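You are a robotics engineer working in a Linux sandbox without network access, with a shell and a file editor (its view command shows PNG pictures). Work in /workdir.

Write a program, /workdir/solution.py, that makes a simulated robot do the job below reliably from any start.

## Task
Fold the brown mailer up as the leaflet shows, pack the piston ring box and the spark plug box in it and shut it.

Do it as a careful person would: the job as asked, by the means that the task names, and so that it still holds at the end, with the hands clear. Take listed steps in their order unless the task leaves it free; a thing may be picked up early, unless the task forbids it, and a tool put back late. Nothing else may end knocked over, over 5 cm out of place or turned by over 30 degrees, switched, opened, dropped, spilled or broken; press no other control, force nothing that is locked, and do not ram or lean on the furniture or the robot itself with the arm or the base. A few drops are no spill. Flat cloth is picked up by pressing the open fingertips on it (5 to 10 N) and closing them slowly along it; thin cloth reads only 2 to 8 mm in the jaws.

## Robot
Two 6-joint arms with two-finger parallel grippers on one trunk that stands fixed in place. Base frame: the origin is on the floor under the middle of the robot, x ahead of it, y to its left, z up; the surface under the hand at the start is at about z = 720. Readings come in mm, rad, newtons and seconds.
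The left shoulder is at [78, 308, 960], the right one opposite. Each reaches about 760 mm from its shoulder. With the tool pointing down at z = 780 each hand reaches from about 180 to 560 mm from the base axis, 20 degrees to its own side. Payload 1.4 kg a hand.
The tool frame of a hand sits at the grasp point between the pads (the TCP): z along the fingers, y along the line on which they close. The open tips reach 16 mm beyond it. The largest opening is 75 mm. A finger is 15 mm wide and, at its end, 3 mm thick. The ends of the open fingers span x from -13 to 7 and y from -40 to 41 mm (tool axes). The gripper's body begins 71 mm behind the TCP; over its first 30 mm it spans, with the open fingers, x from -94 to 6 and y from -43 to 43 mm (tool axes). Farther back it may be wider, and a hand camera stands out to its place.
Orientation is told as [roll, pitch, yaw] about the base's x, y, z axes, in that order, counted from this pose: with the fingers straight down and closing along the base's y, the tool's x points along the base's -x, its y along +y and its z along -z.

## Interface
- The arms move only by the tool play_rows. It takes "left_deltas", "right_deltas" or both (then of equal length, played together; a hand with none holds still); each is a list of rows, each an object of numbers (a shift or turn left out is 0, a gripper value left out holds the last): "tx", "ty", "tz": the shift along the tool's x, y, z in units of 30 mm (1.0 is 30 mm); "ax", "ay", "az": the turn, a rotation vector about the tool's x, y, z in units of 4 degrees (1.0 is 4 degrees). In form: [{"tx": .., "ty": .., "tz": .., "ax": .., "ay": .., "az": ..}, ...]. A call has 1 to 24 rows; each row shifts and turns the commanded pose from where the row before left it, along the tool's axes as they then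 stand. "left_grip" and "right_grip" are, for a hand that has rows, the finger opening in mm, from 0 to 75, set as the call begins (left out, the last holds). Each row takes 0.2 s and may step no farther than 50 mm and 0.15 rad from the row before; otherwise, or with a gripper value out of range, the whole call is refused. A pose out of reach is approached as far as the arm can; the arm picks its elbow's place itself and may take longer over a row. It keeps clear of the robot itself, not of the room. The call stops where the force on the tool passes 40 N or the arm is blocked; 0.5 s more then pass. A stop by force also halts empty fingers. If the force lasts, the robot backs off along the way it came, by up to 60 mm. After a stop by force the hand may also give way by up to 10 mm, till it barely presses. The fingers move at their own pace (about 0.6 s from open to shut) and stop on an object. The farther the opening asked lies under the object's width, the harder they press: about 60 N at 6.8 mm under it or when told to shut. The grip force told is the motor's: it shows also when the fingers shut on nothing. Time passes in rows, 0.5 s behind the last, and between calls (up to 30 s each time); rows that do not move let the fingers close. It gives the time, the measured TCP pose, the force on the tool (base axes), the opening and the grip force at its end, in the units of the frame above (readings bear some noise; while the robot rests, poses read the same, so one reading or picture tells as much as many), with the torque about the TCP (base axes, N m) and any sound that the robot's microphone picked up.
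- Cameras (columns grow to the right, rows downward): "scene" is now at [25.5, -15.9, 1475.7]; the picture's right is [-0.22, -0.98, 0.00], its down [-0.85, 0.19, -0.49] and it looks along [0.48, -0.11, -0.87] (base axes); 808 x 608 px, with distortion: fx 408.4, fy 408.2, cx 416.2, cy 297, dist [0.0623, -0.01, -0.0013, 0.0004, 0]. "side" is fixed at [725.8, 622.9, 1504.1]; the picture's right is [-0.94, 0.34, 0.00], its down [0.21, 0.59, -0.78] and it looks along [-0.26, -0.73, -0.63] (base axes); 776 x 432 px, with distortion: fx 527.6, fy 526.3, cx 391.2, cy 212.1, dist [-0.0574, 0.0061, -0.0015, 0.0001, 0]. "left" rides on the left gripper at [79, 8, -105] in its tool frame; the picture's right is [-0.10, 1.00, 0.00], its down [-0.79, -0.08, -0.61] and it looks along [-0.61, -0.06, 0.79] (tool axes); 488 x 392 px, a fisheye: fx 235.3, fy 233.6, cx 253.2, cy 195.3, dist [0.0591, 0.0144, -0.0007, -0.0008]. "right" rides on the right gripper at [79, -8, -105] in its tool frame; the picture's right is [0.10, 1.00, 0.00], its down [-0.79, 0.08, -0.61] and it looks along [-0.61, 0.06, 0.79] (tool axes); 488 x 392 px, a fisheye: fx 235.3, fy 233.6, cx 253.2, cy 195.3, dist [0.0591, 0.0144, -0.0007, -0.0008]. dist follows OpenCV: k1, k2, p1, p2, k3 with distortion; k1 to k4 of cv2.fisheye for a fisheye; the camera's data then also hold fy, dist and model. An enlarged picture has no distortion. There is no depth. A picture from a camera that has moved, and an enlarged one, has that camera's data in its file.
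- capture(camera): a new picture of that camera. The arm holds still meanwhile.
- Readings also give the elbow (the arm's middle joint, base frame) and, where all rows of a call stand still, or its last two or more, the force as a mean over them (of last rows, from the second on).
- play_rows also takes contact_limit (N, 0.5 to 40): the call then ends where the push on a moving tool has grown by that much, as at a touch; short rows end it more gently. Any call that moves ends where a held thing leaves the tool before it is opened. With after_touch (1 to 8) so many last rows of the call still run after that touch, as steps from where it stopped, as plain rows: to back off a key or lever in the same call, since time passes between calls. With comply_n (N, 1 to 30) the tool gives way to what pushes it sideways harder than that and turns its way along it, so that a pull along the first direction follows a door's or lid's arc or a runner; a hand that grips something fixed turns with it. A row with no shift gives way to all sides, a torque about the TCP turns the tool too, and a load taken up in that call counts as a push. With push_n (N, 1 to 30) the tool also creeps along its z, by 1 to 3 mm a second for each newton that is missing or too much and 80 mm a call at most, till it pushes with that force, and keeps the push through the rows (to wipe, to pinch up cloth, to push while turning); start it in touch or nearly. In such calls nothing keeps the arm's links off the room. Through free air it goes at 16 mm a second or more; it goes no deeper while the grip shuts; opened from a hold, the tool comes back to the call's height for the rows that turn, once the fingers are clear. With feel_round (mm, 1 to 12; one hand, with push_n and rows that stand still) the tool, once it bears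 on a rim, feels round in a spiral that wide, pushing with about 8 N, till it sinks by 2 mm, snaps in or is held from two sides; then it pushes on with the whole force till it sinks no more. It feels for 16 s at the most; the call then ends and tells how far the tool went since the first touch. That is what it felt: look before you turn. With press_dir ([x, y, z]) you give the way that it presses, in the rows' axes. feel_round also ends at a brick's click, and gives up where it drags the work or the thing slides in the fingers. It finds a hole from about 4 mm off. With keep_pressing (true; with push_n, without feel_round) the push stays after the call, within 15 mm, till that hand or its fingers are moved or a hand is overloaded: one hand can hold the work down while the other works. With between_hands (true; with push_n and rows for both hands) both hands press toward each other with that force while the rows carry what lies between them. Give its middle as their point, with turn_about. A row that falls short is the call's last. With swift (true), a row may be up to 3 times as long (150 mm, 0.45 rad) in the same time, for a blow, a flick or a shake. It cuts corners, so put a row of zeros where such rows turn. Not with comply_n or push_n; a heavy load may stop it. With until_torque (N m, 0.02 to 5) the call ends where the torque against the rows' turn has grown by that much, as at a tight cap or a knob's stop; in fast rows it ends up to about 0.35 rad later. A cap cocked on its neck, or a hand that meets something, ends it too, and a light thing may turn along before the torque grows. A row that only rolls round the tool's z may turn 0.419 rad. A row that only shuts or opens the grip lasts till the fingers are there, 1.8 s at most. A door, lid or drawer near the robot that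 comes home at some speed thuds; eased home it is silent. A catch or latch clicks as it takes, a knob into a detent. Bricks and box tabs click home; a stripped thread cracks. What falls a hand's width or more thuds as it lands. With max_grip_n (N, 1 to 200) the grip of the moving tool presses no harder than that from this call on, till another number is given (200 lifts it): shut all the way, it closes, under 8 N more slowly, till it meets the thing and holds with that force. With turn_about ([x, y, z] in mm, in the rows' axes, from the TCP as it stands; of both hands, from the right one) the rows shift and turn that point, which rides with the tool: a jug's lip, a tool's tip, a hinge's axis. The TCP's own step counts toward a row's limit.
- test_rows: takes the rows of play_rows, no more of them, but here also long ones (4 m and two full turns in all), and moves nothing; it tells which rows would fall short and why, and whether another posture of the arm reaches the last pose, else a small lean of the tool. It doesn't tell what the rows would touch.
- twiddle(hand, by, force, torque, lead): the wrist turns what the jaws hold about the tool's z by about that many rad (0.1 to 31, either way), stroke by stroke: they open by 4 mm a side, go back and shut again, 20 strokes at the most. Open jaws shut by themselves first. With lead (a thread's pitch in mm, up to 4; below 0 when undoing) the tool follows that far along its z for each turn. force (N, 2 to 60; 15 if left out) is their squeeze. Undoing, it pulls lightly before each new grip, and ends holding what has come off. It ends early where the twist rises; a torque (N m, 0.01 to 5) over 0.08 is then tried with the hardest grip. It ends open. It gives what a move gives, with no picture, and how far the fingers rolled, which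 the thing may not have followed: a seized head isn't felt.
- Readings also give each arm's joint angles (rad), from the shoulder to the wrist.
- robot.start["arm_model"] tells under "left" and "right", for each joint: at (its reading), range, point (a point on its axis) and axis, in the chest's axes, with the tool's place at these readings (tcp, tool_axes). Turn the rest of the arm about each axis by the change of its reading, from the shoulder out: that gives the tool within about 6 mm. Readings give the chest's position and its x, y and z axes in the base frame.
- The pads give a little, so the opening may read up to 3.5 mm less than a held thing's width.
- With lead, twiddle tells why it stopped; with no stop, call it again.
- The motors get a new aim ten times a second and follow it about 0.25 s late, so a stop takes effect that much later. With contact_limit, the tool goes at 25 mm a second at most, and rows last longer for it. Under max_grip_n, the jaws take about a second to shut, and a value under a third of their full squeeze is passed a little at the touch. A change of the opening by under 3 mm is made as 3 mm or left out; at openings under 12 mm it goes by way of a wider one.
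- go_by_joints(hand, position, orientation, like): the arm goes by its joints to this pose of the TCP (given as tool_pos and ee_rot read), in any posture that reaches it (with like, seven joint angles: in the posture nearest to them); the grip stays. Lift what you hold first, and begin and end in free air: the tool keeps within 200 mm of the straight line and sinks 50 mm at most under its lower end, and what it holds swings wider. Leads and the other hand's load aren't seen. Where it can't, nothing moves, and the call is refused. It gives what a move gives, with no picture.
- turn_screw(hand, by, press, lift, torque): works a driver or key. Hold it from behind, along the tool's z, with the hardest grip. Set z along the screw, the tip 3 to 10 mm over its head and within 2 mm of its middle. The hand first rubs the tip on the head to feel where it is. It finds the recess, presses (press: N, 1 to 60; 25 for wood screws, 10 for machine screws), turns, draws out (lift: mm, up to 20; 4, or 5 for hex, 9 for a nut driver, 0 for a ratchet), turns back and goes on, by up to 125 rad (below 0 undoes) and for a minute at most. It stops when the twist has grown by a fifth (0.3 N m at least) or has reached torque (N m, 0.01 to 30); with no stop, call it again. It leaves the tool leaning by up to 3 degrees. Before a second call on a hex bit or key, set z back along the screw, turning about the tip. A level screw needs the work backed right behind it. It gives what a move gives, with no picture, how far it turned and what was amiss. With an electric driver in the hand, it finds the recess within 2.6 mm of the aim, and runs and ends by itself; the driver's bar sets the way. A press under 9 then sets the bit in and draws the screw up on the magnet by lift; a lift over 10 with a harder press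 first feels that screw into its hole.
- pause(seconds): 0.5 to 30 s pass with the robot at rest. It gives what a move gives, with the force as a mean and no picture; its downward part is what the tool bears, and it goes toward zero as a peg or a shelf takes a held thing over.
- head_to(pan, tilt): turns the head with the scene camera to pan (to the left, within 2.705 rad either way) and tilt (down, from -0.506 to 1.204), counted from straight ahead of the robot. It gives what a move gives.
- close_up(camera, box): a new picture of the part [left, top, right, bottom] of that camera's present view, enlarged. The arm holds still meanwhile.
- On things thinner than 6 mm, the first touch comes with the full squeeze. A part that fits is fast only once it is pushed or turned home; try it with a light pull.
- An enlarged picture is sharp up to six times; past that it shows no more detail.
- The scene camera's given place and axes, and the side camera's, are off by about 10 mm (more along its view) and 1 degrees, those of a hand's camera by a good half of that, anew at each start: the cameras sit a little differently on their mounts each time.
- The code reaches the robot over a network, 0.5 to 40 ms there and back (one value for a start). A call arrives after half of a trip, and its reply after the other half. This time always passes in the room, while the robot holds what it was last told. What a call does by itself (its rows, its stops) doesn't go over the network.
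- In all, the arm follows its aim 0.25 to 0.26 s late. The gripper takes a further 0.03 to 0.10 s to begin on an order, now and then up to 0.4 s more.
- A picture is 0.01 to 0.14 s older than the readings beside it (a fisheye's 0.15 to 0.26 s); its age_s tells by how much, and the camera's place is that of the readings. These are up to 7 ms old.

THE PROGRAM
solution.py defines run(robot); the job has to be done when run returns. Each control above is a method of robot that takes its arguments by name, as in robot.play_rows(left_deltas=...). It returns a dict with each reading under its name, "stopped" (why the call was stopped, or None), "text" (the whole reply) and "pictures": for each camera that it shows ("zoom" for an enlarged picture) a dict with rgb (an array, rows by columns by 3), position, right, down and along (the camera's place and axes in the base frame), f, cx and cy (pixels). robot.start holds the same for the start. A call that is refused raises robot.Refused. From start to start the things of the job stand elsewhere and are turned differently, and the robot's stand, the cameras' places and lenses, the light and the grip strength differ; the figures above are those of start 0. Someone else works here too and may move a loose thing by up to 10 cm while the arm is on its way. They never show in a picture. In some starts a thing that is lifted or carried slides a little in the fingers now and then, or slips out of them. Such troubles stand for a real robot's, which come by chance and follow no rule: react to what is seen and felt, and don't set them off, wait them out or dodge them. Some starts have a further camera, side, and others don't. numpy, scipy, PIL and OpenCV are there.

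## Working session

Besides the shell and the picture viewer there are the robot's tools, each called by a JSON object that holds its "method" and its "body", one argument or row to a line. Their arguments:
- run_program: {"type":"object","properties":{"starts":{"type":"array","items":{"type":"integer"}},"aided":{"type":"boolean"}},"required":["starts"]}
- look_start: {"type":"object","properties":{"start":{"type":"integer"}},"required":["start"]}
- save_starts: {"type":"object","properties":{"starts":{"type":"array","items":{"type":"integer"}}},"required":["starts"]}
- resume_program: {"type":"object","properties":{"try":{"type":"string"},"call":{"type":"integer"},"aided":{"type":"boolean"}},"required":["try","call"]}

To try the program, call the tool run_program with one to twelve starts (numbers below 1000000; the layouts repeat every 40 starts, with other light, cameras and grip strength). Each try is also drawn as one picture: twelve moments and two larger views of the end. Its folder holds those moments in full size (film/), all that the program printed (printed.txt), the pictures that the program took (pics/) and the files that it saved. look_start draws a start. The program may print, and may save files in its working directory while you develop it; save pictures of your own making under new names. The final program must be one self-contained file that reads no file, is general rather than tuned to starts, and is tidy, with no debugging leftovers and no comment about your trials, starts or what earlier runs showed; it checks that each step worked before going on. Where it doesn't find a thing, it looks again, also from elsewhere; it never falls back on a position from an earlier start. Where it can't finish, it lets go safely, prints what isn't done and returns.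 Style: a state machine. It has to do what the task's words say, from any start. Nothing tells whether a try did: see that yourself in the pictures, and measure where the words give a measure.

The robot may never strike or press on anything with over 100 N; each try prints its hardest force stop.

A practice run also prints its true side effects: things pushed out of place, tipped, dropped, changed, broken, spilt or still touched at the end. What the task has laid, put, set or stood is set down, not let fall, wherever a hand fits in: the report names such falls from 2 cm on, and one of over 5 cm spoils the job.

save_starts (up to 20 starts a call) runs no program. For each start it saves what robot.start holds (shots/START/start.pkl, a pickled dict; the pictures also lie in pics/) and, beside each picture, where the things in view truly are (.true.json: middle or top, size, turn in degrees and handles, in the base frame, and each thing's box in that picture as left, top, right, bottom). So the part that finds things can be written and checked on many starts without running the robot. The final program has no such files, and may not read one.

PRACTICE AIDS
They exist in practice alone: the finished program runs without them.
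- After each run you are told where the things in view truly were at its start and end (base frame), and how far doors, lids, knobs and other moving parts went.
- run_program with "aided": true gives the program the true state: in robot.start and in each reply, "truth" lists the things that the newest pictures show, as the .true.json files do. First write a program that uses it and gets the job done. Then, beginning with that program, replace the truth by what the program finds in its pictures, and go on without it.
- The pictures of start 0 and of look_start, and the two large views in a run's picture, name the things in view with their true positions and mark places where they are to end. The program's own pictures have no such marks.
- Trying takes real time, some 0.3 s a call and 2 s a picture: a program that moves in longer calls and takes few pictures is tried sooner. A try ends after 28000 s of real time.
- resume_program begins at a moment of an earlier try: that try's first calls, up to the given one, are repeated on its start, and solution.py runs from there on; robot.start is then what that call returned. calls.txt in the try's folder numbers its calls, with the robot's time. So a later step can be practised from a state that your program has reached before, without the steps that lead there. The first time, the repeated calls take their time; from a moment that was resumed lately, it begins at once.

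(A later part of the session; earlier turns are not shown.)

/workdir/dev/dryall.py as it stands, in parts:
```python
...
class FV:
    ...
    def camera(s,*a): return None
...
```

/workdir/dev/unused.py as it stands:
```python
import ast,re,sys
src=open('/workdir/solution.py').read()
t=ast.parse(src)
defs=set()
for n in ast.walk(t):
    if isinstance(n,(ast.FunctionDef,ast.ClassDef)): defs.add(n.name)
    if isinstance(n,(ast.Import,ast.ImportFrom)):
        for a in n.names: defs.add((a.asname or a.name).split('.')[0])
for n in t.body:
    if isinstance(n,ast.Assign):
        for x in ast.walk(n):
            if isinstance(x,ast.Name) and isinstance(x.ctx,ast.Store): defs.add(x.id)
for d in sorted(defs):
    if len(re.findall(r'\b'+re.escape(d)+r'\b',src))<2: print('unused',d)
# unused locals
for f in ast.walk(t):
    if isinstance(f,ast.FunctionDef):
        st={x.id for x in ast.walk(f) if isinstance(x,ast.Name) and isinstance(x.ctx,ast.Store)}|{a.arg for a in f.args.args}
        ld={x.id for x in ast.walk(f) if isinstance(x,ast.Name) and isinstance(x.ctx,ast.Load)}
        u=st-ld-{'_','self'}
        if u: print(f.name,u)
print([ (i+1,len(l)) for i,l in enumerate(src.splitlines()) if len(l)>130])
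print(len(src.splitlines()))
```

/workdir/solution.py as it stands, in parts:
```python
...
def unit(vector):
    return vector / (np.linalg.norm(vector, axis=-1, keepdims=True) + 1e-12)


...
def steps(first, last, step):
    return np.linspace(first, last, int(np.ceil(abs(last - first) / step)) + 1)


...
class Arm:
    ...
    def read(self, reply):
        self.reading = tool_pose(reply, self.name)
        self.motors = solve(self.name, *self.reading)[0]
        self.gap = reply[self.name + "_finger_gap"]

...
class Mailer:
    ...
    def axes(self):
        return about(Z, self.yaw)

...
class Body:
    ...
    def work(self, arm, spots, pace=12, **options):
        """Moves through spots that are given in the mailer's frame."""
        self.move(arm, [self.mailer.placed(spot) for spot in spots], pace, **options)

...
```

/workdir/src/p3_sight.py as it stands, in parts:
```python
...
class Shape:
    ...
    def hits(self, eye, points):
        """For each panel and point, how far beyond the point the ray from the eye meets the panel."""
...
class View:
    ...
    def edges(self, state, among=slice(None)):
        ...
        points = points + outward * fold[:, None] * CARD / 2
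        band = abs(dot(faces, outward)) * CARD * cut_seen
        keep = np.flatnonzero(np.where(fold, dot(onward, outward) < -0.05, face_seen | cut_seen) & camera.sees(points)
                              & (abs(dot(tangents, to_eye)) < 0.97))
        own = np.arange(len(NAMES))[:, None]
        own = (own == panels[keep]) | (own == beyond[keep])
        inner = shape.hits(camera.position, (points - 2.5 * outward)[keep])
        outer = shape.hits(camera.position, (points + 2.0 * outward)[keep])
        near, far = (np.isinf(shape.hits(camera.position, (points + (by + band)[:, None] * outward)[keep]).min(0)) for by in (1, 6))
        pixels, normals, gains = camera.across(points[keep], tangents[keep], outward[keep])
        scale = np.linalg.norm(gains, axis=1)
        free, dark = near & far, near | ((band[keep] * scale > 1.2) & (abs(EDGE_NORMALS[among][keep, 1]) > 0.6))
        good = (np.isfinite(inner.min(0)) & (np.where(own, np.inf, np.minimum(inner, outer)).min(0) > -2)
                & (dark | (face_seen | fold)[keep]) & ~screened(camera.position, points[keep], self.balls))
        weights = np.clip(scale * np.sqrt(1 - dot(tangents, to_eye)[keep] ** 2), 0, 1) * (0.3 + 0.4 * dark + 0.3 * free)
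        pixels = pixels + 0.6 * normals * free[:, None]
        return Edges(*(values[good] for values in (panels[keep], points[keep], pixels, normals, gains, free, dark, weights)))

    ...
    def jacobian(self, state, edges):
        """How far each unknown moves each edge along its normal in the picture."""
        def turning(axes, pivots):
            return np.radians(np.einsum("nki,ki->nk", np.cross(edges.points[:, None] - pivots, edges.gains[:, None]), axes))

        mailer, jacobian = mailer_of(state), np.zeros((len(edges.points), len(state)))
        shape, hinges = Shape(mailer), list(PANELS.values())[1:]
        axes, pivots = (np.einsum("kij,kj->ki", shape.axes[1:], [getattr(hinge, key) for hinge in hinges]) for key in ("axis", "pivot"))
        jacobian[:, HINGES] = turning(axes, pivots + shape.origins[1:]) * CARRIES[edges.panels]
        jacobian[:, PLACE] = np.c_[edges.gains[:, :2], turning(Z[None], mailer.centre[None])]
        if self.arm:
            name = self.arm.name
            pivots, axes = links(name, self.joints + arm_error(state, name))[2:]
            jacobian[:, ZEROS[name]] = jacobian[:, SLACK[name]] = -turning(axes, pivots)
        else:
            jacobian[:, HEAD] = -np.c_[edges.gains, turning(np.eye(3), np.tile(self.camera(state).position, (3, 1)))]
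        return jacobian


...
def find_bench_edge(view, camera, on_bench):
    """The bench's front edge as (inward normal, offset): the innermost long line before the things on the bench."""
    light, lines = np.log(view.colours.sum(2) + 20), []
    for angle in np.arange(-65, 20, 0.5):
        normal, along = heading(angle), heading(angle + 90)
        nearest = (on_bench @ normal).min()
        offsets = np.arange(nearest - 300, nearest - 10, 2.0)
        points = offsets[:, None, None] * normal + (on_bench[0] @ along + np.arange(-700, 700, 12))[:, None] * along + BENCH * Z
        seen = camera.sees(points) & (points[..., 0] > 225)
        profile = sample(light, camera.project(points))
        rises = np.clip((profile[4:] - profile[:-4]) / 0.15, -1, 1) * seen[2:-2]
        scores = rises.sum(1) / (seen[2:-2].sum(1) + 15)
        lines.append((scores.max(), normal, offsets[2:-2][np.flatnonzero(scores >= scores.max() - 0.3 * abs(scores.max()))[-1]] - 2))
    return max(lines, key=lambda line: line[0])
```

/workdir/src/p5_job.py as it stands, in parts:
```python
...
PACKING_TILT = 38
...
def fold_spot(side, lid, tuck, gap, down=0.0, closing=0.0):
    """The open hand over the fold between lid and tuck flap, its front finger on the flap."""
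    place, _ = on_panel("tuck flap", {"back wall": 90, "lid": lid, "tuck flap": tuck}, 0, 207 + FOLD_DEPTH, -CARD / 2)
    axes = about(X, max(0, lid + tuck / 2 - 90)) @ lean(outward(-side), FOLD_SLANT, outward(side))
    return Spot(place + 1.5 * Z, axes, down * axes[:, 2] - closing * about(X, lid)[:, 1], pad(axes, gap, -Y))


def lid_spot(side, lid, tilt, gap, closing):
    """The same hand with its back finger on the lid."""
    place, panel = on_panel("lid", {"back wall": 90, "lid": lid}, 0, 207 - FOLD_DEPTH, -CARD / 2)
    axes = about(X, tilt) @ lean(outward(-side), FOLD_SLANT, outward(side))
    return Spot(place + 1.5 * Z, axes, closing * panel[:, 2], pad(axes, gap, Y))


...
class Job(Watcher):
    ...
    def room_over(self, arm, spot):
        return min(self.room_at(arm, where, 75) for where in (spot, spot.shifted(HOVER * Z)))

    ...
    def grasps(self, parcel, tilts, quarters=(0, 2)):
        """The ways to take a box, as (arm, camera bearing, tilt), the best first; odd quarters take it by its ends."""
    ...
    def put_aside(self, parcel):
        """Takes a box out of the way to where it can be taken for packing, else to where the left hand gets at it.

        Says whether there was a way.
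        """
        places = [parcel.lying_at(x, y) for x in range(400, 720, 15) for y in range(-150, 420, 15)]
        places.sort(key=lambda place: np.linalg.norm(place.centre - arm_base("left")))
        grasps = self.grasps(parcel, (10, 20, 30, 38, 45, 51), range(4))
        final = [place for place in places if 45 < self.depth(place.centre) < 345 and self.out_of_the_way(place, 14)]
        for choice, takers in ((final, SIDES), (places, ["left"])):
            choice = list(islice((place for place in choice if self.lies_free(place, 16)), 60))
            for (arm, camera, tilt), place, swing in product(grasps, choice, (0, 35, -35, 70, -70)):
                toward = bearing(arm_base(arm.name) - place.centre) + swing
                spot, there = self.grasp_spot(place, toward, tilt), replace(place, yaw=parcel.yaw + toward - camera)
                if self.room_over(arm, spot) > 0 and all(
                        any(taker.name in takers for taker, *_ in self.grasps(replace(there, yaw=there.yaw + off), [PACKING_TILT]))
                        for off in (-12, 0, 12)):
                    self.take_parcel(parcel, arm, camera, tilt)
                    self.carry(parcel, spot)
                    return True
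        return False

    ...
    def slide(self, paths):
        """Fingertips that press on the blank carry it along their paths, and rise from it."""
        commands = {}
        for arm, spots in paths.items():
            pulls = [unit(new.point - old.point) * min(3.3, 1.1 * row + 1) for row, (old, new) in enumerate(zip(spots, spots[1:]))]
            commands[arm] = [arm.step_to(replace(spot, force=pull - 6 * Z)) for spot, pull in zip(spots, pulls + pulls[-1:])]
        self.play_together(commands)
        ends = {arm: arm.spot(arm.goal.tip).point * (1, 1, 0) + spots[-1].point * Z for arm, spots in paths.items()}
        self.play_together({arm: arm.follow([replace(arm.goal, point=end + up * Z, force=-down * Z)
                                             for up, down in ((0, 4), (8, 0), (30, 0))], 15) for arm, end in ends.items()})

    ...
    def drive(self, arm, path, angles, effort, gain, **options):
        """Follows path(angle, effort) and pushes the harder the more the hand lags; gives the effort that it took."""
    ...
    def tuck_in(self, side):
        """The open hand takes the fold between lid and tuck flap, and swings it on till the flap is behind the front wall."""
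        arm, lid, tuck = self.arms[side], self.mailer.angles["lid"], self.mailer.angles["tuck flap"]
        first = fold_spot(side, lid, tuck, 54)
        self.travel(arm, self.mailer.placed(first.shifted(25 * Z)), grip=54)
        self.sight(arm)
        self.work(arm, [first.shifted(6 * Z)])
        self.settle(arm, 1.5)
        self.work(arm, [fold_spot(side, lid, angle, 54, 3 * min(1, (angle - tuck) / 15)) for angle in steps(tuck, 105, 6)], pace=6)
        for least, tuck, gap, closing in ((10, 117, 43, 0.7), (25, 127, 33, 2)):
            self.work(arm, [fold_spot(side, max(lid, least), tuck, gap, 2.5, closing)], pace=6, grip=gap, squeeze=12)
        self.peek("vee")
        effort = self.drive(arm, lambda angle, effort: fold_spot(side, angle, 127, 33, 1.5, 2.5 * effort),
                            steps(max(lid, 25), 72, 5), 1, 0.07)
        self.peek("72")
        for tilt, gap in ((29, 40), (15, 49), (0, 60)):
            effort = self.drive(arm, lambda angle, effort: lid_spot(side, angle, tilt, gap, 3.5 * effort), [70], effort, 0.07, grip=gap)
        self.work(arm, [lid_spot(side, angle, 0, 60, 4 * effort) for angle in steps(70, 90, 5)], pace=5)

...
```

```bash
cd /workdir; python3 - <<'E'
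def sub(f,a,b):
    s=open(f).read(); assert s.count(a)==1,(f,a); open(f,'w').write(s.replace(a,b))
P3='src/p3_sight.py';P5='src/p5_job.py'
sub(P3,"""        near, far = (np.isinf(shape.hits(camera.position, (points + (by + band)[:, None] * outward)[keep]).min(0)) for by in (1, 6))""",
"""        near, far = (np.isinf(shape.hits(camera.position, (points + (by + band)[:, None] * outward)[keep]).min(0))
                     for by in (1, 6))""")
sub(P3,"""        axes, pivots = (np.einsum("kij,kj->ki", shape.axes[1:], [getattr(hinge, key) for hinge in hinges]) for key in ("axis", "pivot"))""",
"""        axes, pivots = (np.einsum("kij,kj->ki", shape.axes[1:], [getattr(hinge, key) for hinge in hinges])
                        for key in ("axis", "pivot"))""")
sub(P3,"""        lines.append((scores.max(), normal, offsets[2:-2][np.flatnonzero(scores >= scores.max() - 0.3 * abs(scores.max()))[-1]] - 2))""",
"""        innermost = np.flatnonzero(scores >= scores.max() - 0.3 * abs(scores.max()))[-1]
        lines.append((scores.max(), normal, offsets[2:-2][innermost] - 2))""")
sub(P5,"""                if self.room_over(arm, spot) > 0 and all(
                        any(taker.name in takers for taker, *_ in self.grasps(replace(there, yaw=there.yaw + off), [PACKING_TILT]))
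                        for off in (-12, 0, 12)):""",
"""                retakes = (self.grasps(replace(there, yaw=there.yaw + off), [PACKING_TILT]) for off in (-12, 0, 12))
                if self.room_over(arm, spot) > 0 and all(any(way[0].name in takers for way in ways) for ways in retakes):""")
sub(P5,"""            pulls = [unit(new.point - old.point) * min(3.3, 1.1 * row + 1) for row, (old, new) in enumerate(zip(spots, spots[1:]))]""",
"""            pulls = [unit(new.point - old.point) * min(3.3, 1.1 * row + 1)
                     for row, (old, new) in enumerate(zip(spots, spots[1:]))]""")
sub(P5,"""        self.work(arm, [fold_spot(side, lid, angle, 54, 3 * min(1, (angle - tuck) / 15)) for angle in steps(tuck, 105, 6)], pace=6)""",
"""        self.work(arm, [fold_spot(side, lid, angle, 54, 3 * min(1, (angle - tuck) / 15)) for angle in steps(tuck, 105, 6)],
                  pace=6)""")
sub(P5,"""            effort = self.drive(arm, lambda angle, effort: lid_spot(side, angle, tilt, gap, 3.5 * effort), [70], effort, 0.07, grip=gap)""",
"""            effort = self.drive(arm, lambda angle, effort: lid_spot(side, angle, tilt, gap, 3.5 * effort),
                                [70], effort, 0.07, grip=gap)""")
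E
python3 dev/build.py final; python3 dev/unused.py; cd dev; OMP_NUM_THREADS=1 timeout 550 python3 dryall.py 3 7 2>&1 | tail; cd ..; rm -rf src_091; cp -r src src_091; md5sum solution.py
```

```text
[]
2284
3 e255 [410. -95.] sl>645,209 pSLIDE[-48.  64.] pSLIDE[-66.  46.] pr>511,80 pl>646,118 leg60/50 in l in l shut 1 | 321c 2565r 16s 
      park/shove_nearer r reach 6; back_wall/raise_wall r back -14
7 e265 [ 415. -105.] pl>661,209 sr>404,-42 sl>661,103 leg88/12 leg88/12 in l in l shut 1 | 320c 2559r 16s 
      back_wall/raise_wall r back -15; back_wall/push l reach 1; second_wing/unpin r reach 2
19958e1836bef90f24e4e7a4ab8e8aab  solution.py
```

{"method": "run_program", "body": {
  "starts": [82,107,123,41,44,45,48,50,53,59,61,69]
}}

```text
start 82: the program ran to its end; ended at 1046 s after 542 calls; force stops 0; side effects: none; picture: runs/091_start82/film.png
truly, at the start (base frame, mm): brown mailer middle [426.0, -179.0, 721.0], turned -89.0 degrees; piston ring box middle [416.0, 168.0, 728.0], turned -63.0 degrees; brown mailer inside top [430.0, -179.0, 723.0], turned -89.0 degrees; spark plug box middle [618.0, 41.0, 730.0], turned -83.0 degrees; brown mailer right outer wall middle [428.0, -294.0, 721.0], turned to -0.0 degrees (shut 90.0, open 0.0); brown mailer right front ear middle [349.0, -284.0, 721.0], turned to -0.0 degrees (shut 90.0, open 0.0); brown mailer front wall middle [347.0, -180.0, 721.0], turned to 0.0 degrees (shut 90.0, open 0.0); brown mailer right wall top middle [428.0, -327.0, 721.0], turned to -0.0 degrees (shut 90.0, open 0.0); brown mailer right back ear middle [506.0, -282.0, 721.0], turned to 0.0 degrees (shut 90.0, open 0.0); brown mailer back wall middle [506.0, -177.0, 721.0], turned to -0.0 degrees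 (shut 90.0, open 0.0); brown mailer right inner wall middle [429.0, -359.0, 721.0], turned to -0.0 degrees (shut 90.0, open 0.0); brown mailer left front ear middle [346.0, -75.0, 721.0], turned to -0.0 degrees (shut 90.0, open 0.0); brown mailer left outer wall middle [425.0, -63.0, 721.0], turned to -0.0 degrees (shut 90.0, open 0.0); brown mailer left back ear middle [503.0, -73.0, 721.0], turned to 0.0 degrees (shut 90.0, open 0.0); brown mailer right lid wing middle [586.0, -272.0, 721.0], turned to 0.0 degrees (shut 90.0, open 0.0); brown mailer lid middle [585.0, -176.0, 721.0], turned to -0.0 degrees (shut 90.0, open 0.0)
truly, at the end (base frame, mm): brown mailer middle [419.0, 5.0, 721.0], turned -89.0 degrees; piston ring box middle [430.0, 33.0, 731.0], turned -5.0 degrees; brown mailer inside top [423.0, 5.0, 723.0], turned -89.0 degrees; spark plug box middle [424.0, -27.0, 733.0], turned -2.0 degrees; brown mailer left wall top middle [418.0, 87.0, 781.0], turned to 80.6 degrees (shut 90.0, open 0.0); brown mailer left front ear middle [389.0, 87.0, 750.0], turned to 89.4 degrees (shut 90.0, open 0.0); brown mailer right wall top middle [420.0, -78.0, 781.0], turned to 81.2 degrees (shut 90.0, open 0.0); brown mailer right front ear middle [391.0, -78.0, 750.0], turned to 89.4 degrees (shut 90.0, open 0.0); brown mailer left outer wall middle [418.0, 91.0, 751.0], turned to 89.6 degrees (shut 90.0, open 0.0); brown mailer right outer wall middle [420.0, -81.0, 751.0], turned to 89.6 degrees (shut 90.0, open 0.0); brown mailer left inner wall middle [418.0, 83.0, 753.0], turned to 98.6 degrees (shut 90.0, open 0.0); brown mailer left lid wing middle [420.0, 78.0, 757.0], turned to 91.7 degrees (shut 90.0, open 0.0); brown mailer right inner wall middle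 [420.0, -74.0, 753.0], turned to 98.0 degrees (shut 90.0, open 0.0); brown mailer right lid wing middle [421.0, -70.0, 757.0], turned to 89.0 degrees (shut 90.0, open 0.0); brown mailer left back ear middle [446.0, 87.0, 749.0], turned to 89.4 degrees (shut 90.0, open 0.0); brown mailer right back ear middle [448.0, -78.0, 749.0], turned to 89.4 degrees (shut 90.0, open 0.0)
truly, parts that move: brown mailer right outer wall turns from 90 (shut) to 0 (open) degrees: -0 at the start, -0 to 90.4 on the way, 89.6 at the end; brown mailer right front ear turns from 90 (shut) to 0 (open) degrees: -0 at the start, -6.7 to 150.8 on the way, 89.4 at the end; brown mailer front wall turns from 90 (shut) to 0 (open) degrees: 0 at the start, 0 to 139.5 on the way, 89.2 at the end; brown mailer right wall top turns from 90 (shut) to 0 (open) degrees: -0 at the start, -0.2 to 98.9 on the way, 81.2 at the end; brown mailer right back ear turns from 90 (shut) to 0 (open) degrees: 0 at the start, -25 to 148.2 on the way, 89.4 at the end; brown mailer back wall turns from 90 (shut) to 0 (open) degrees: -0 at the start, -0 to 147 on the way, 91.2 at the end; brown mailer right inner wall turns from 90 (shut) to 0 (open) degrees: -0 at the start, -0 to 111.6 on the way, 98 at the end; brown mailer left front ear turns from 90 (shut) to 0 (open) degrees: -0 at the start, -6.9 to 148 on the way, 89.4 at the end
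Setback in front_wall: stopped in row 1 (left hand): the held thing left the tool; the commanded pose is now the measured one
The mailer is folded, packed and shut.

start 107: the program ran to its end; ended at 1016 s after 507 calls; force stops 0; side effects: none; picture: runs/091_start107/film.png
truly, at the start (base frame, mm): brown mailer middle [390.0, -79.0, 721.0], turned -153.0 degrees; piston ring box middle [425.0, 147.0, 728.0], turned 74.0 degrees; brown mailer inside top [392.0, -83.0, 723.0], turned -153.0 degrees; spark plug box middle [317.0, 111.0, 730.0], turned -105.0 degrees; brown mailer back wall middle [426.0, -150.0, 721.0], turned to -0.0 degrees (shut 90.0, open 0.0); brown mailer right back ear middle [333.0, -197.0, 721.0], turned to 0.0 degrees (shut 90.0, open 0.0); brown mailer right outer wall middle [287.0, -132.0, 721.0], turned to -0.0 degrees (shut 90.0, open 0.0); brown mailer right wall top middle [258.0, -147.0, 721.0], turned to -0.0 degrees (shut 90.0, open 0.0); brown mailer front wall middle [353.0, -8.0, 721.0], turned to 0.0 degrees (shut 90.0, open 0.0); brown mailer right front ear middle [261.0, -57.0, 721.0], turned to -0.0 degrees (shut 90.0, open 0.0); brown mailer lid middle [462.0, -220.0, 721.0], turned to -0.0 degrees (shut 90.0, open 0.0); brown mailer right lid wing middle [377.0, -264.0, 721.0], turned to 0.0 degrees (shut 90.0, open 0.0); brown mailer right inner wall middle [229.0, -162.0, 721.0], turned to -0.0 degrees (shut 90.0, open 0.0); brown mailer left front ear middle [447.0, 39.0, 721.0], turned to -0.0 degrees (shut 90.0, open 0.0); brown mailer left back ear middle [519.0, -101.0, 721.0], turned to 0.0 degrees (shut 90.0, open 0.0); brown mailer left outer wall middle [492.0, -26.0, 721.0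], turned to -0.0 degrees (shut 90.0, open 0.0)
truly, at the end (base frame, mm): brown mailer middle [423.0, 18.0, 721.0], turned -96.0 degrees; piston ring box middle [430.0, 40.0, 731.0], turned 175.0 degrees; brown mailer inside top [427.0, 17.0, 723.0], turned -96.0 degrees; spark plug box middle [421.0, -13.0, 733.0], turned -6.0 degrees; lapping stick middle [314.0, -405.0, 729.0], turned -127.0 degrees; wire brush middle [226.0, -509.0, 740.0], turned -60.0 degrees; piston middle [382.0, -566.0, 743.0], turned -105.0 degrees; spark plug middle [71.0, -533.0, 728.0], turned -85.0 degrees; steel rinsing cup middle [325.0, -693.0, 758.0], turned -135.0 degrees; head nut middle [158.0, -688.0, 729.0], turned -135.0 degrees; leaflet middle [639.0, -441.0, 974.0], turned -135.0 degrees; copper washer middle [187.0, -718.0, 725.0], turned -135.0 degrees; head nut middle [140.0, -711.0, 729.0], turned -118.0 degrees; brown mailer left wall top middle [431.0, 100.0, 781.0], turned to 80.6 degrees (shut 90.0, open 0.0); brown mailer left front ear middle [403.0, 103.0, 750.0], turned to 89.4 degrees (shut 90.0, open 0.0); brown mailer left outer wall middle [432.0, 103.0, 751.0], turned to 89.6 degrees (shut 90.0, open 0.0)
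truly, parts that move: brown mailer back wall turns from 90 (shut) to 0 (open) degrees: -0 at the start, -0 to 146.8 on the way, 91.2 at the end; brown mailer right back ear turns from 90 (shut) to 0 (open) degrees: 0 at the start, -24.7 to 149.4 on the way, 89.4 at the end; brown mailer right outer wall turns from 90 (shut) to 0 (open) degrees: -0 at the start, -0 to 90.4 on the way, 89.6 at the end; brown mailer right wall top turns from 90 (shut) to 0 (open) degrees: -0 at the start, -0.2 to 98.9 on the way, 80.9 at the end; brown mailer front wall turns from 90 (shut) to 0 (open) degrees: 0 at the start, 0 to 138.9 on the way, 89.2 at the end; brown mailer right front ear turns from 90 (shut) to 0 (open) degrees: -0 at the start, -5.8 to 150.3 on the way, 89.4 at the end; brown mailer lid turns from 90 (shut) to 0 (open) degrees: -0 at the start, -3.4 to 91.5 on the way, 91.5 at the end; brown mailer right lid wing turns from 90 (shut) to 0 (open) degrees: 0 at the start, 0 to 155.8 on the way, 93.1 at the end
The mailer is folded, packed and shut.

start 123: the program ran to its end; ended at 1139 s after 579 calls; force stops 0; side effects: none; picture: runs/091_start123/film.png
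truly, at the start (base frame, mm): brown mailer middle [435.0, -150.0, 721.0], turned -140.0 degrees; piston ring box middle [723.0, -55.0, 728.0], turned 37.0 degrees; brown mailer inside top [438.0, -154.0, 723.0], turned -140.0 degrees; spark plug box middle [560.0, 61.0, 730.0], turned -41.0 degrees; brown mailer right outer wall middle [346.0, -224.0, 721.0], turned to -0.0 degrees (shut 90.0, open 0.0); brown mailer right wall top middle [321.0, -245.0, 721.0], turned to -0.0 degrees (shut 90.0, open 0.0); brown mailer right inner wall middle [297.0, -266.0, 721.0], turned to -0.0 degrees (shut 90.0, open 0.0); brown mailer right front ear middle [305.0, -157.0, 721.0], turned to -0.0 degrees (shut 90.0, open 0.0); brown mailer right back ear middle [405.0, -278.0, 721.0], turned to 0.0 degrees (shut 90.0, open 0.0); brown mailer front wall middle [384.0, -89.0, 721.0], turned to 0.0 degrees (shut 90.0, open 0.0); brown mailer back wall middle [487.0, -212.0, 721.0], turned to -0.0 degrees (shut 90.0, open 0.0); brown mailer right lid wing middle [463.0, -334.0, 721.0], turned to 0.0 degrees (shut 90.0, open 0.0); brown mailer lid middle [537.0, -272.0, 721.0], turned to -0.0 degrees (shut 90.0, open 0.0); brown mailer left front ear middle [466.0, -23.0, 721.0], turned to -0.0 degrees (shut 90.0, open 0.0); brown mailer left outer wall middle [524.0, -77.0, 721.0], turned to -0.0 degrees (shut 90.0, open 0.0); brown mailer left back ear middle [566.0, -144.0, 721.0], turned to 0.0 degrees (shut 90.0, open 0.0)
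truly, at the end (base frame, mm): brown mailer middle [400.0, -95.0, 721.0], turned -89.0 degrees; piston ring box middle [416.0, -69.0, 731.0], turned 1.0 degrees; brown mailer inside top [404.0, -95.0, 723.0], turned -89.0 degrees; spark plug box middle [406.0, -124.0, 733.0], turned -2.0 degrees; spark plug middle [248.0, -569.0, 728.0], turned -85.0 degrees; wire brush middle [403.0, -544.0, 740.0], turned -60.0 degrees; lapping stick middle [491.0, -440.0, 729.0], turned -127.0 degrees; brown mailer right wall top middle [401.0, -178.0, 781.0], turned to 90.2 degrees (shut 90.0, open 0.0); brown mailer right front ear middle [372.0, -178.0, 750.0], turned to 89.4 degrees (shut 90.0, open 0.0); brown mailer right outer wall middle [401.0, -181.0, 751.0], turned to 89.5 degrees (shut 90.0, open 0.0); brown mailer right inner wall middle [401.0, -174.0, 752.0], turned to 89.2 degrees (shut 90.0, open 0.0); brown mailer right lid wing middle [402.0, -170.0, 757.0], turned to 88.9 degrees (shut 90.0, open 0.0); brown mailer right back ear middle [429.0, -177.0, 749.0], turned to 89.4 degrees (shut 90.0, open 0.0); head nut middle [334.0, -723.0, 729.0], turned -135.0 degrees; piston middle [559.0, -601.0, 743.0], turned -105.0 degrees; brown mailer lid middle [401.0, -95.0, 779.0], turned to 91.0 degrees (shut 90.0, open 0.0)
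truly, parts that move: brown mailer right outer wall turns from 90 (shut) to 0 (open) degrees: -0 at the start, -3 to 90.4 on the way, 89.5 at the end; brown mailer right wall top turns from 90 (shut) to 0 (open) degrees: -0 at the start, -0.2 to 99 on the way, 90.2 at the end; brown mailer right inner wall turns from 90 (shut) to 0 (open) degrees: -0 at the start, -0 to 111.1 on the way, 89.2 at the end; brown mailer right front ear turns from 90 (shut) to 0 (open) degrees: -0 at the start, -12.6 to 147.3 on the way, 89.4 at the end; brown mailer right back ear turns from 90 (shut) to 0 (open) degrees: 0 at the start, -24.9 to 152.5 on the way, 89.4 at the end; brown mailer front wall turns from 90 (shut) to 0 (open) degrees: 0 at the start, 0 to 142.5 on the way, 89.2 at the end; brown mailer back wall turns from 90 (shut) to 0 (open) degrees: -0 at the start, -0 to 146.6 on the way, 91.2 at the end; brown mailer right lid wing turns from 90 (shut) to 0 (open) degrees: 0 at the start, -0.1 to 143.8 on the way, 88.9 at the end
Setback in left_ears: the left hand cannot reach [554.  36. 761.]
The mailer is folded, packed and shut.

start 41: the program ran to its end; ended at 1217 s after 611 calls; force stops 0; side effects: none; picture: runs/091_start41/film.png
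truly, at the start (base frame, mm): brown mailer middle [242.0, -81.0, 721.0], turned -152.0 degrees; piston ring box middle [550.0, -26.0, 728.0], turned -135.0 degrees; brown mailer inside top [243.0, -85.0, 723.0], turned -152.0 degrees; spark plug box middle [395.0, 146.0, 730.0], turned 122.0 degrees; brown mailer left front ear middle [297.0, 37.0, 721.0], turned to -0.0 degrees (shut 90.0, open 0.0); brown mailer left inner wall middle [401.0, 4.0, 721.0], turned to -0.0 degrees (shut 90.0, open 0.0); brown mailer back wall middle [279.0, -152.0, 721.0], turned to -0.0 degrees (shut 90.0, open 0.0); brown mailer left wall top middle [372.0, -11.0, 721.0], turned to -0.0 degrees (shut 90.0, open 0.0); brown mailer left back ear middle [371.0, -101.0, 721.0], turned to 0.0 degrees (shut 90.0, open 0.0); brown mailer lid middle [316.0, -221.0, 721.0], turned to -0.0 degrees (shut 90.0, open 0.0); brown mailer left outer wall middle [343.0, -27.0, 721.0], turned to -0.0 degrees (shut 90.0, open 0.0); brown mailer left lid wing middle [401.0, -176.0, 721.0], turned to 0.0 degrees (shut 90.0, open 0.0); brown mailer right back ear middle [187.0, -200.0, 721.0], turned to 0.0 degrees (shut 90.0, open 0.0); brown mailer right lid wing middle [232.0, -266.0, 721.0], turned to 0.0 degrees (shut 90.0, open 0.0); brown mailer tuck flap middle [352.0, -287.0, 721.0], turned to -0.0 degrees (shut 90.0, open 0.0); brown mailer right outer wall middle [140.0, -136.0, 721.0], turned to -0.0 degrees (shut 90.0, open 0.0)
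truly, at the end (base frame, mm): brown mailer middle [399.0, 4.0, 721.0], turned -95.0 degrees; piston ring box middle [410.0, 26.0, 731.0], turned 173.0 degrees; brown mailer inside top [403.0, 3.0, 723.0], turned -95.0 degrees; spark plug box middle [401.0, -30.0, 733.0], turned 175.0 degrees; wire brush middle [262.0, -474.0, 740.0], turned -60.0 degrees; lapping stick middle [350.0, -370.0, 729.0], turned -127.0 degrees; piston middle [417.0, -530.0, 743.0], turned -105.0 degrees; spark plug middle [107.0, -498.0, 728.0], turned -85.0 degrees; steel rinsing cup middle [361.0, -658.0, 758.0], turned -135.0 degrees; head nut middle [193.0, -653.0, 729.0], turned -135.0 degrees; copper washer middle [223.0, -682.0, 725.0], turned -135.0 degrees; head nut middle [175.0, -676.0, 729.0], turned -118.0 degrees; copper washer middle [207.0, -706.0, 725.0], turned -135.0 degrees; steel nut dish middle [177.0, -700.0, 732.0], turned -130.0 degrees; brown mailer left wall top middle [406.0, 86.0, 781.0], turned to 81.1 degrees (shut 90.0, open 0.0); brown mailer left front ear middle [378.0, 89.0, 750.0], turned to 89.4 degrees (shut 90.0, open 0.0)
truly, parts that move: brown mailer left front ear turns from 90 (shut) to 0 (open) degrees: -0 at the start, -6.5 to 148.9 on the way, 89.4 at the end; brown mailer left inner wall turns from 90 (shut) to 0 (open) degrees: -0 at the start, -0 to 111.9 on the way, 98.1 at the end; brown mailer back wall turns from 90 (shut) to 0 (open) degrees: -0 at the start, -0 to 146.6 on the way, 91.2 at the end; brown mailer left wall top turns from 90 (shut) to 0 (open) degrees: -0 at the start, -0.2 to 99.4 on the way, 81.1 at the end; brown mailer left back ear turns from 90 (shut) to 0 (open) degrees: 0 at the start, -25.3 to 152.2 on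 the way, 89.4 at the end; brown mailer lid turns from 90 (shut) to 0 (open) degrees: -0 at the start, -3.6 to 91.5 on the way, 91.5 at the end; brown mailer left outer wall turns from 90 (shut) to 0 (open) degrees: -0 at the start, -3.7 to 90.4 on the way, 89.6 at the end; brown mailer left lid wing turns from 90 (shut) to 0 (open) degrees: 0 at the start, 0 to 156 on the way, 92.9 at the end
Setback in tuck_flap: the tuck flap springs back
The mailer is folded, packed and shut.

start 44: the program ran to its end; ended at 1010 s after 531 calls; force stops 0; side effects: none; picture: runs/091_start44/film.png
truly, at the start (base frame, mm): brown mailer middle [258.0, -100.0, 721.0], turned -110.0 degrees; piston ring box middle [631.0, 113.0, 728.0], turned -61.0 degrees; brown mailer inside top [262.0, -101.0, 723.0], turned -110.0 degrees; spark plug box middle [488.0, 114.0, 730.0], turned 74.0 degrees; brown mailer left inner wall middle [320.0, 70.0, 721.0], turned to -0.0 degrees (shut 90.0, open 0.0); brown mailer left wall top middle [309.0, 40.0, 721.0], turned to -0.0 degrees (shut 90.0, open 0.0); brown mailer left outer wall middle [297.0, 9.0, 721.0], turned to -0.0 degrees (shut 90.0, open 0.0); brown mailer left back ear middle [368.0, -28.0, 721.0], turned to 0.0 degrees (shut 90.0, open 0.0); brown mailer left front ear middle [220.0, 25.0, 721.0], turned to -0.0 degrees (shut 90.0, open 0.0); brown mailer back wall middle [334.0, -127.0, 721.0], turned to -0.0 degrees (shut 90.0, open 0.0); brown mailer right back ear middle [296.0, -224.0, 721.0], turned to 0.0 degrees (shut 90.0, open 0.0); brown mailer right outer wall middle [219.0, -208.0, 721.0], turned to -0.0 degrees (shut 90.0, open 0.0); brown mailer lid middle [407.0, -154.0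, 721.0], turned to -0.0 degrees (shut 90.0, open 0.0); brown mailer right lid wing middle [375.0, -244.0, 721.0], turned to 0.0 degrees (shut 90.0, open 0.0); brown mailer left lid wing middle [440.0, -63.0, 721.0], turned to 0.0 degrees (shut 90.0, open 0.0); brown mailer right wall top middle [208.0, -239.0, 721.0], turned to -0.0 degrees (shut 90.0, open 0.0)
truly, at the end (base frame, mm): brown mailer middle [398.0, 3.0, 721.0], turned -85.0 degrees; piston ring box middle [405.0, 29.0, 731.0], turned 5.0 degrees; brown mailer inside top [402.0, 3.0, 723.0], turned -85.0 degrees; spark plug box middle [406.0, -28.0, 733.0], turned -175.0 degrees; lapping stick middle [385.0, -405.0, 729.0], turned -127.0 degrees; wire brush middle [297.0, -509.0, 740.0], turned -60.0 degrees; spark plug middle [142.0, -533.0, 728.0], turned -85.0 degrees; piston middle [453.0, -566.0, 743.0], turned -105.0 degrees; head nut middle [229.0, -688.0, 729.0], turned -135.0 degrees; steel rinsing cup middle [396.0, -693.0, 758.0], turned -135.0 degrees; copper washer middle [258.0, -718.0, 725.0], turned -135.0 degrees; head nut middle [211.0, -711.0, 729.0], turned -118.0 degrees; brown mailer right wall top middle [404.0, -80.0, 781.0], turned to 80.5 degrees (shut 90.0, open 0.0); brown mailer right front ear middle [375.0, -82.0, 750.0], turned to 89.4 degrees (shut 90.0, open 0.0); brown mailer right outer wall middle [404.0, -83.0, 751.0], turned to 89.6 degrees (shut 90.0, open 0.0); brown mailer left wall top middle [391.0, 85.0, 781.0], turned to 80.6 degrees (shut 90.0, open 0.0)
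truly, parts that move: brown mailer left inner wall turns from 90 (shut) to 0 (open) degrees: -0 at the start, -0.8 to 111.2 on the way, 98.6 at the end; brown mailer left wall top turns from 90 (shut) to 0 (open) degrees: -0 at the start, -0.5 to 99.4 on the way, 80.6 at the end; brown mailer left outer wall turns from 90 (shut) to 0 (open) degrees: -0 at the start, -2.7 to 90.4 on the way, 89.6 at the end; brown mailer left back ear turns from 90 (shut) to 0 (open) degrees: 0 at the start, -22.3 to 154.4 on the way, 89.5 at the end; brown mailer left front ear turns from 90 (shut) to 0 (open) degrees: -0 at the start, -11.6 to 149.3 on the way, 89.4 at the end; brown mailer back wall turns from 90 (shut) to 0 (open) degrees: -0 at the start, -0 to 145.8 on the way, 91.2 at the end; brown mailer right back ear turns from 90 (shut) to 0 (open) degrees: 0 at the start, -21.9 to 151.1 on the way, 89.5 at the end; brown mailer right outer wall turns from 90 (shut) to 0 (open) degrees: -0 at the start, -0 to 90.4 on the way, 89.6 at the end
The mailer is folded, packed and shut.

start 45: the program ran to its end; ended at 988 s after 507 calls; force stops 0; side effects: none; picture: runs/091_start45/film.png
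truly, at the start (base frame, mm): brown mailer middle [341.0, -71.0, 721.0], turned -121.0 degrees; piston ring box middle [530.0, 145.0, 728.0], turned -90.0 degrees; brown mailer inside top [344.0, -73.0, 723.0], turned -121.0 degrees; spark plug box middle [362.0, 154.0, 730.0], turned 167.0 degrees; brown mailer back wall middle [409.0, -113.0, 721.0], turned to -0.0 degrees (shut 90.0, open 0.0); brown mailer right back ear middle [353.0, -201.0, 721.0], turned to 0.0 degrees (shut 90.0, open 0.0); brown mailer right outer wall middle [280.0, -170.0, 721.0], turned to -0.0 degrees (shut 90.0, open 0.0); brown mailer lid middle [476.0, -154.0, 721.0], turned to -0.0 degrees (shut 90.0, open 0.0); brown mailer right lid wing middle [426.0, -236.0, 721.0], turned to 0.0 degrees (shut 90.0, open 0.0); brown mailer right wall top middle [263.0, -198.0, 721.0], turned to -0.0 degrees (shut 90.0, open 0.0); brown mailer right inner wall middle [247.0, -225.0, 721.0], turned to -0.0 degrees (shut 90.0, open 0.0); brown mailer front wall middle [273.0, -30.0, 721.0], turned to 0.0 degrees (shut 90.0, open 0.0); brown mailer right front ear middle [219.0, -120.0, 721.0], turned to -0.0 degrees (shut 90.0, open 0.0); brown mailer left back ear middle [462.0, -23.0, 721.0], turned to 0.0 degrees (shut 90.0, open 0.0); brown mailer left lid wing middle [526.0, -72.0, 721.0], turned to 0.0 degrees (shut 90.0, open 0.0); brown mailer left outer wall middle [401.0, 27.0, 721.0], turned to -0.0 degrees (shut 90.0, open 0.0)
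truly, at the end (base frame, mm): brown mailer middle [413.0, 12.0, 721.0], turned -93.0 degrees; piston ring box middle [421.0, 33.0, 731.0], turned -1.0 degrees; brown mailer inside top [417.0, 12.0, 723.0], turned -93.0 degrees; spark plug box middle [417.0, -21.0, 733.0], turned 178.0 degrees; wire brush middle [262.0, -474.0, 740.0], turned -60.0 degrees; lapping stick middle [350.0, -370.0, 729.0], turned -127.0 degrees; piston middle [417.0, -530.0, 743.0], turned -105.0 degrees; spark plug middle [107.0, -498.0, 728.0], turned -85.0 degrees; steel rinsing cup middle [361.0, -658.0, 758.0], turned -135.0 degrees; head nut middle [193.0, -653.0, 729.0], turned -135.0 degrees; copper washer middle [223.0, -682.0, 725.0], turned -135.0 degrees; head nut middle [175.0, -676.0, 729.0], turned -118.0 degrees; leaflet middle [656.0, -408.0, 974.0], turned -134.0 degrees; copper washer middle [206.0, -706.0, 725.0], turned -135.0 degrees; steel nut dish middle [177.0, -700.0, 732.0], turned -130.0 degrees; brown mailer right wall top middle [409.0, -70.0, 781.0], turned to 81.5 degrees (shut 90.0, open 0.0)
truly, parts that move: brown mailer back wall turns from 90 (shut) to 0 (open) degrees: -0 at the start, -0 to 147 on the way, 91.3 at the end; brown mailer right back ear turns from 90 (shut) to 0 (open) degrees: 0 at the start, -25.4 to 148.1 on the way, 89.4 at the end; brown mailer right outer wall turns from 90 (shut) to 0 (open) degrees: -0 at the start, -0 to 90.4 on the way, 89.6 at the end; brown mailer lid turns from 90 (shut) to 0 (open) degrees: -0 at the start, -3.4 to 91.4 on the way, 91.2 at the end; brown mailer right lid wing turns from 90 (shut) to 0 (open) degrees: 0 at the start, -0.1 to 150.7 on the way, 89.9 at the end; brown mailer right wall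 top turns from 90 (shut) to 0 (open) degrees: -0 at the start, -0.2 to 99.1 on the way, 81.5 at the end; brown mailer right inner wall turns from 90 (shut) to 0 (open) degrees: -0 at the start, -0 to 112 on the way, 97.7 at the end; brown mailer front wall turns from 90 (shut) to 0 (open) degrees: 0 at the start, 0 to 137.4 on the way, 89.1 at the end
The mailer is folded, packed and shut.

start 48: the program ran to its end; ended at 1007 s after 508 calls; force stops 0; side effects: none; picture: runs/091_start48/film.png
truly, at the start (base frame, mm): brown mailer middle [263.0, -81.0, 721.0], turned -117.0 degrees; piston ring box middle [510.0, 228.0, 728.0], turned 41.0 degrees; brown mailer inside top [266.0, -83.0, 723.0], turned -117.0 degrees; spark plug box middle [467.0, 85.0, 730.0], turned -88.0 degrees; brown mailer lid middle [404.0, -153.0, 721.0], turned to -0.0 degrees (shut 90.0, open 0.0); brown mailer back wall middle [334.0, -117.0, 721.0], turned to -0.0 degrees (shut 90.0, open 0.0); brown mailer right lid wing middle [361.0, -238.0, 721.0], turned to 0.0 degrees (shut 90.0, open 0.0); brown mailer right back ear middle [285.0, -210.0, 721.0], turned to 0.0 degrees (shut 90.0, open 0.0); brown mailer tuck flap middle [471.0, -187.0, 721.0], turned to -0.0 degrees (shut 90.0, open 0.0); brown mailer left lid wing middle [448.0, -68.0, 721.0], turned to 0.0 degrees (shut 90.0, open 0.0); brown mailer left back ear middle [380.0, -24.0, 721.0], turned to 0.0 degrees (shut 90.0, open 0.0); brown mailer right outer wall middle [210.0, -184.0, 721.0], turned to -0.0 degrees (shut 90.0, open 0.0); brown mailer right wall top middle [196.0, -213.0, 721.0], turned to -0.0 degrees (shut 90.0, open 0.0); brown mailer left outer wall middle [315.0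, 22.0, 721.0], turned to -0.0 degrees (shut 90.0, open 0.0); brown mailer front wall middle [192.0, -45.0, 721.0], turned to 0.0 degrees (shut 90.0, open 0.0); brown mailer right inner wall middle [181.0, -242.0, 721.0], turned to -0.0 degrees (shut 90.0, open 0.0)
truly, at the end (base frame, mm): brown mailer middle [415.0, 20.0, 721.0], turned -97.0 degrees; piston ring box middle [426.0, 38.0, 731.0], turned -7.0 degrees; brown mailer inside top [419.0, 19.0, 723.0], turned -97.0 degrees; spark plug box middle [416.0, -13.0, 733.0], turned -9.0 degrees; wire brush middle [262.0, -474.0, 740.0], turned -60.0 degrees; lapping stick middle [350.0, -370.0, 729.0], turned -127.0 degrees; piston middle [417.0, -530.0, 743.0], turned -105.0 degrees; spark plug middle [107.0, -498.0, 728.0], turned -85.0 degrees; steel rinsing cup middle [361.0, -658.0, 758.0], turned -135.0 degrees; head nut middle [193.0, -653.0, 729.0], turned -135.0 degrees; copper washer middle [223.0, -682.0, 725.0], turned -135.0 degrees; head nut middle [175.0, -676.0, 729.0], turned -118.0 degrees; copper washer middle [206.0, -706.0, 725.0], turned -135.0 degrees; steel nut dish middle [177.0, -700.0, 732.0], turned -130.0 degrees; brown mailer left wall top middle [425.0, 102.0, 781.0], turned to 80.6 degrees (shut 90.0, open 0.0); brown mailer left front ear middle [396.0, 105.0, 750.0], turned to 89.4 degrees (shut 90.0, open 0.0)
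truly, parts that move: brown mailer lid turns from 90 (shut) to 0 (open) degrees: -0 at the start, -4 to 91.5 on the way, 91.5 at the end; brown mailer back wall turns from 90 (shut) to 0 (open) degrees: -0 at the start, -0 to 146.2 on the way, 91.2 at the end; brown mailer right lid wing turns from 90 (shut) to 0 (open) degrees: 0 at the start, 0 to 146 on the way, 89 at the end; brown mailer right back ear turns from 90 (shut) to 0 (open) degrees: 0 at the start, -23.1 to 148.8 on the way, 89.5 at the end; brown mailer tuck flap turns from 90 (shut) to 0 (open) degrees: -0 at the start, -0 to 125.3 on the way, 88.1 at the end; brown mailer left lid wing turns from 90 (shut) to 0 (open) degrees: 0 at the start, 0 to 153.9 on the way, 91.8 at the end; brown mailer left back ear turns from 90 (shut) to 0 (open) degrees: 0 at the start, -23.4 to 154.7 on the way, 89.5 at the end; brown mailer right outer wall turns from 90 (shut) to 0 (open) degrees: -0 at the start, -0 to 90.4 on the way, 89.6 at the end
Setback in park: the spark plug box is not where it was
The mailer is folded, packed and shut.

start 50: the program ran to its end; ended at 1035 s after 525 calls; force stops 0; side effects: none; picture: runs/091_start50/film.png
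truly, at the start (base frame, mm): brown mailer middle [351.0, -81.0, 721.0], turned -117.0 degrees; piston ring box middle [640.0, -15.0, 728.0], turned 131.0 degrees; brown mailer inside top [355.0, -83.0, 723.0], turned -117.0 degrees; spark plug box middle [558.0, 60.0, 730.0], turned -14.0 degrees; brown mailer right back ear middle [374.0, -210.0, 721.0], turned to 0.0 degrees (shut 90.0, open 0.0); brown mailer right outer wall middle [299.0, -184.0, 721.0], turned to -0.0 degrees (shut 90.0, open 0.0); brown mailer back wall middle [423.0, -118.0, 721.0], turned to -0.0 degrees (shut 90.0, open 0.0); brown mailer right wall top middle [284.0, -214.0, 721.0], turned to -0.0 degrees (shut 90.0, open 0.0); brown mailer right inner wall middle [270.0, -242.0, 721.0], turned to -0.0 degrees (shut 90.0, open 0.0); brown mailer right lid wing middle [449.0, -239.0, 721.0], turned to 0.0 degrees (shut 90.0, open 0.0); brown mailer right front ear middle [234.0, -139.0, 721.0], turned to -0.0 degrees (shut 90.0, open 0.0); brown mailer lid middle [493.0, -153.0, 721.0], turned to -0.0 degrees (shut 90.0, open 0.0); brown mailer front wall middle [280.0, -45.0, 721.0], turned to 0.0 degrees (shut 90.0, open 0.0); brown mailer left front ear middle [328.0, 47.0, 721.0], turned to -0.0 degrees (shut 90.0, open 0.0); brown mailer left back ear middle [469.0, -24.0, 721.0], turned to 0.0 degrees (shut 90.0, open 0.0); brown mailer left outer wall middle [403.0, 22.0, 721.0], turned to -0.0 degrees (shut 90.0, open 0.0)
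truly, at the end (base frame, mm): brown mailer middle [420.0, -25.0, 721.0], turned -95.0 degrees; piston ring box middle [431.0, -2.0, 731.0], turned 175.0 degrees; brown mailer inside top [424.0, -25.0, 723.0], turned -95.0 degrees; spark plug box middle [419.0, -54.0, 733.0], turned -7.0 degrees; lapping stick middle [420.0, -440.0, 729.0], turned -127.0 degrees; wire brush middle [332.0, -544.0, 740.0], turned -60.0 degrees; spark plug middle [177.0, -569.0, 728.0], turned -85.0 degrees; piston middle [488.0, -601.0, 743.0], turned -105.0 degrees; head nut middle [264.0, -723.0, 729.0], turned -135.0 degrees; brown mailer right wall top middle [412.0, -107.0, 781.0], turned to 82.0 degrees (shut 90.0, open 0.0); brown mailer right front ear middle [383.0, -104.0, 750.0], turned to 89.4 degrees (shut 90.0, open 0.0); head nut middle [246.0, -747.0, 729.0], turned -118.0 degrees; brown mailer right outer wall middle [412.0, -110.0, 751.0], turned to 89.6 degrees (shut 90.0, open 0.0); steel rinsing cup middle [431.0, -728.0, 758.0], turned -135.0 degrees; copper washer middle [293.0, -753.0, 725.0], turned -135.0 degrees; brown mailer right inner wall middle [413.0, -103.0, 753.0], turned to 97.2 degrees (shut 90.0, open 0.0)
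truly, parts that move: brown mailer right back ear turns from 90 (shut) to 0 (open) degrees: 0 at the start, -22.4 to 151 on the way, 89.4 at the end; brown mailer right outer wall turns from 90 (shut) to 0 (open) degrees: -0 at the start, -0.7 to 90.4 on the way, 89.6 at the end; brown mailer back wall turns from 90 (shut) to 0 (open) degrees: -0 at the start, -0 to 146 on the way, 91.2 at the end; brown mailer right wall top turns from 90 (shut) to 0 (open) degrees: -0 at the start, -0.2 to 98.8 on the way, 82 at the end; brown mailer right inner wall turns from 90 (shut) to 0 (open) degrees: -0 at the start, -0 to 111.9 on the way, 97.2 at the end; brown mailer right lid wing turns from 90 (shut) to 0 (open) degrees: 0 at the start, -0.2 to 144.2 on the way, 89 at the end; brown mailer right front ear turns from 90 (shut) to 0 (open) degrees: -0 at the start, -14.8 to 150.6 on the way, 89.4 at the end; brown mailer lid turns from 90 (shut) to 0 (open) degrees: -0 at the start, -3.1 to 91.5 on the way, 91.4 at the end
The mailer is folded, packed and shut.

start 53: the program ran to its end; ended at 1135 s after 571 calls; force stops 0; side effects: none; picture: runs/091_start53/film.png
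truly, at the start (base frame, mm): brown mailer middle [364.0, -98.0, 721.0], turned -151.0 degrees; piston ring box middle [641.0, 46.0, 728.0], turned -96.0 degrees; brown mailer inside top [366.0, -101.0, 723.0], turned -151.0 degrees; spark plug box middle [447.0, 148.0, 730.0], turned -146.0 degrees; brown mailer back wall middle [404.0, -168.0, 721.0], turned to -0.0 degrees (shut 90.0, open 0.0); brown mailer right back ear middle [312.0, -218.0, 721.0], turned to 0.0 degrees (shut 90.0, open 0.0); brown mailer right outer wall middle [264.0, -155.0, 721.0], turned to -0.0 degrees (shut 90.0, open 0.0); brown mailer lid middle [442.0, -236.0, 721.0], turned to -0.0 degrees (shut 90.0, open 0.0); brown mailer front wall middle [325.0, -28.0, 721.0], turned to 0.0 degrees (shut 90.0, open 0.0); brown mailer left back ear middle [494.0, -115.0, 721.0], turned to 0.0 degrees (shut 90.0, open 0.0); brown mailer left front ear middle [417.0, 22.0, 721.0], turned to -0.0 degrees (shut 90.0, open 0.0); brown mailer right wall top middle [235.0, -171.0, 721.0], turned to -0.0 degrees (shut 90.0, open 0.0); brown mailer right lid wing middle [359.0, -283.0, 721.0], turned to 0.0 degrees (shut 90.0, open 0.0); brown mailer left outer wall middle [465.0, -41.0, 721.0], turned to -0.0 degrees (shut 90.0, open 0.0); brown mailer right front ear middle [235.0, -81.0, 721.0], turned to -0.0 degrees (shut 90.0, open 0.0); brown mailer left lid wing middle [526.0, -189.0, 721.0], turned to 0.0 degrees (shut 90.0, open 0.0)
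truly, at the end (base frame, mm): brown mailer middle [413.0, 21.0, 721.0], turned -88.0 degrees; piston ring box middle [422.0, 44.0, 731.0], turned 1.0 degrees; brown mailer inside top [417.0, 22.0, 723.0], turned -88.0 degrees; spark plug box middle [419.0, -10.0, 733.0], turned -179.0 degrees; lapping stick middle [385.0, -405.0, 729.0], turned -127.0 degrees; wire brush middle [297.0, -509.0, 740.0], turned -60.0 degrees; spark plug middle [142.0, -533.0, 728.0], turned -85.0 degrees; piston middle [453.0, -566.0, 743.0], turned -105.0 degrees; head nut middle [228.0, -688.0, 729.0], turned -135.0 degrees; steel rinsing cup middle [396.0, -693.0, 758.0], turned -135.0 degrees; copper washer middle [258.0, -718.0, 725.0], turned -135.0 degrees; head nut middle [211.0, -711.0, 729.0], turned -118.0 degrees; brown mailer left wall top middle [410.0, 104.0, 781.0], turned to 81.2 degrees (shut 90.0, open 0.0); brown mailer left front ear middle [381.0, 103.0, 750.0], turned to 89.4 degrees (shut 90.0, open 0.0); brown mailer left outer wall middle [410.0, 107.0, 751.0], turned to 89.6 degrees (shut 90.0, open 0.0); steel nut dish middle [212.0, -735.0, 732.0], turned -130.0 degrees
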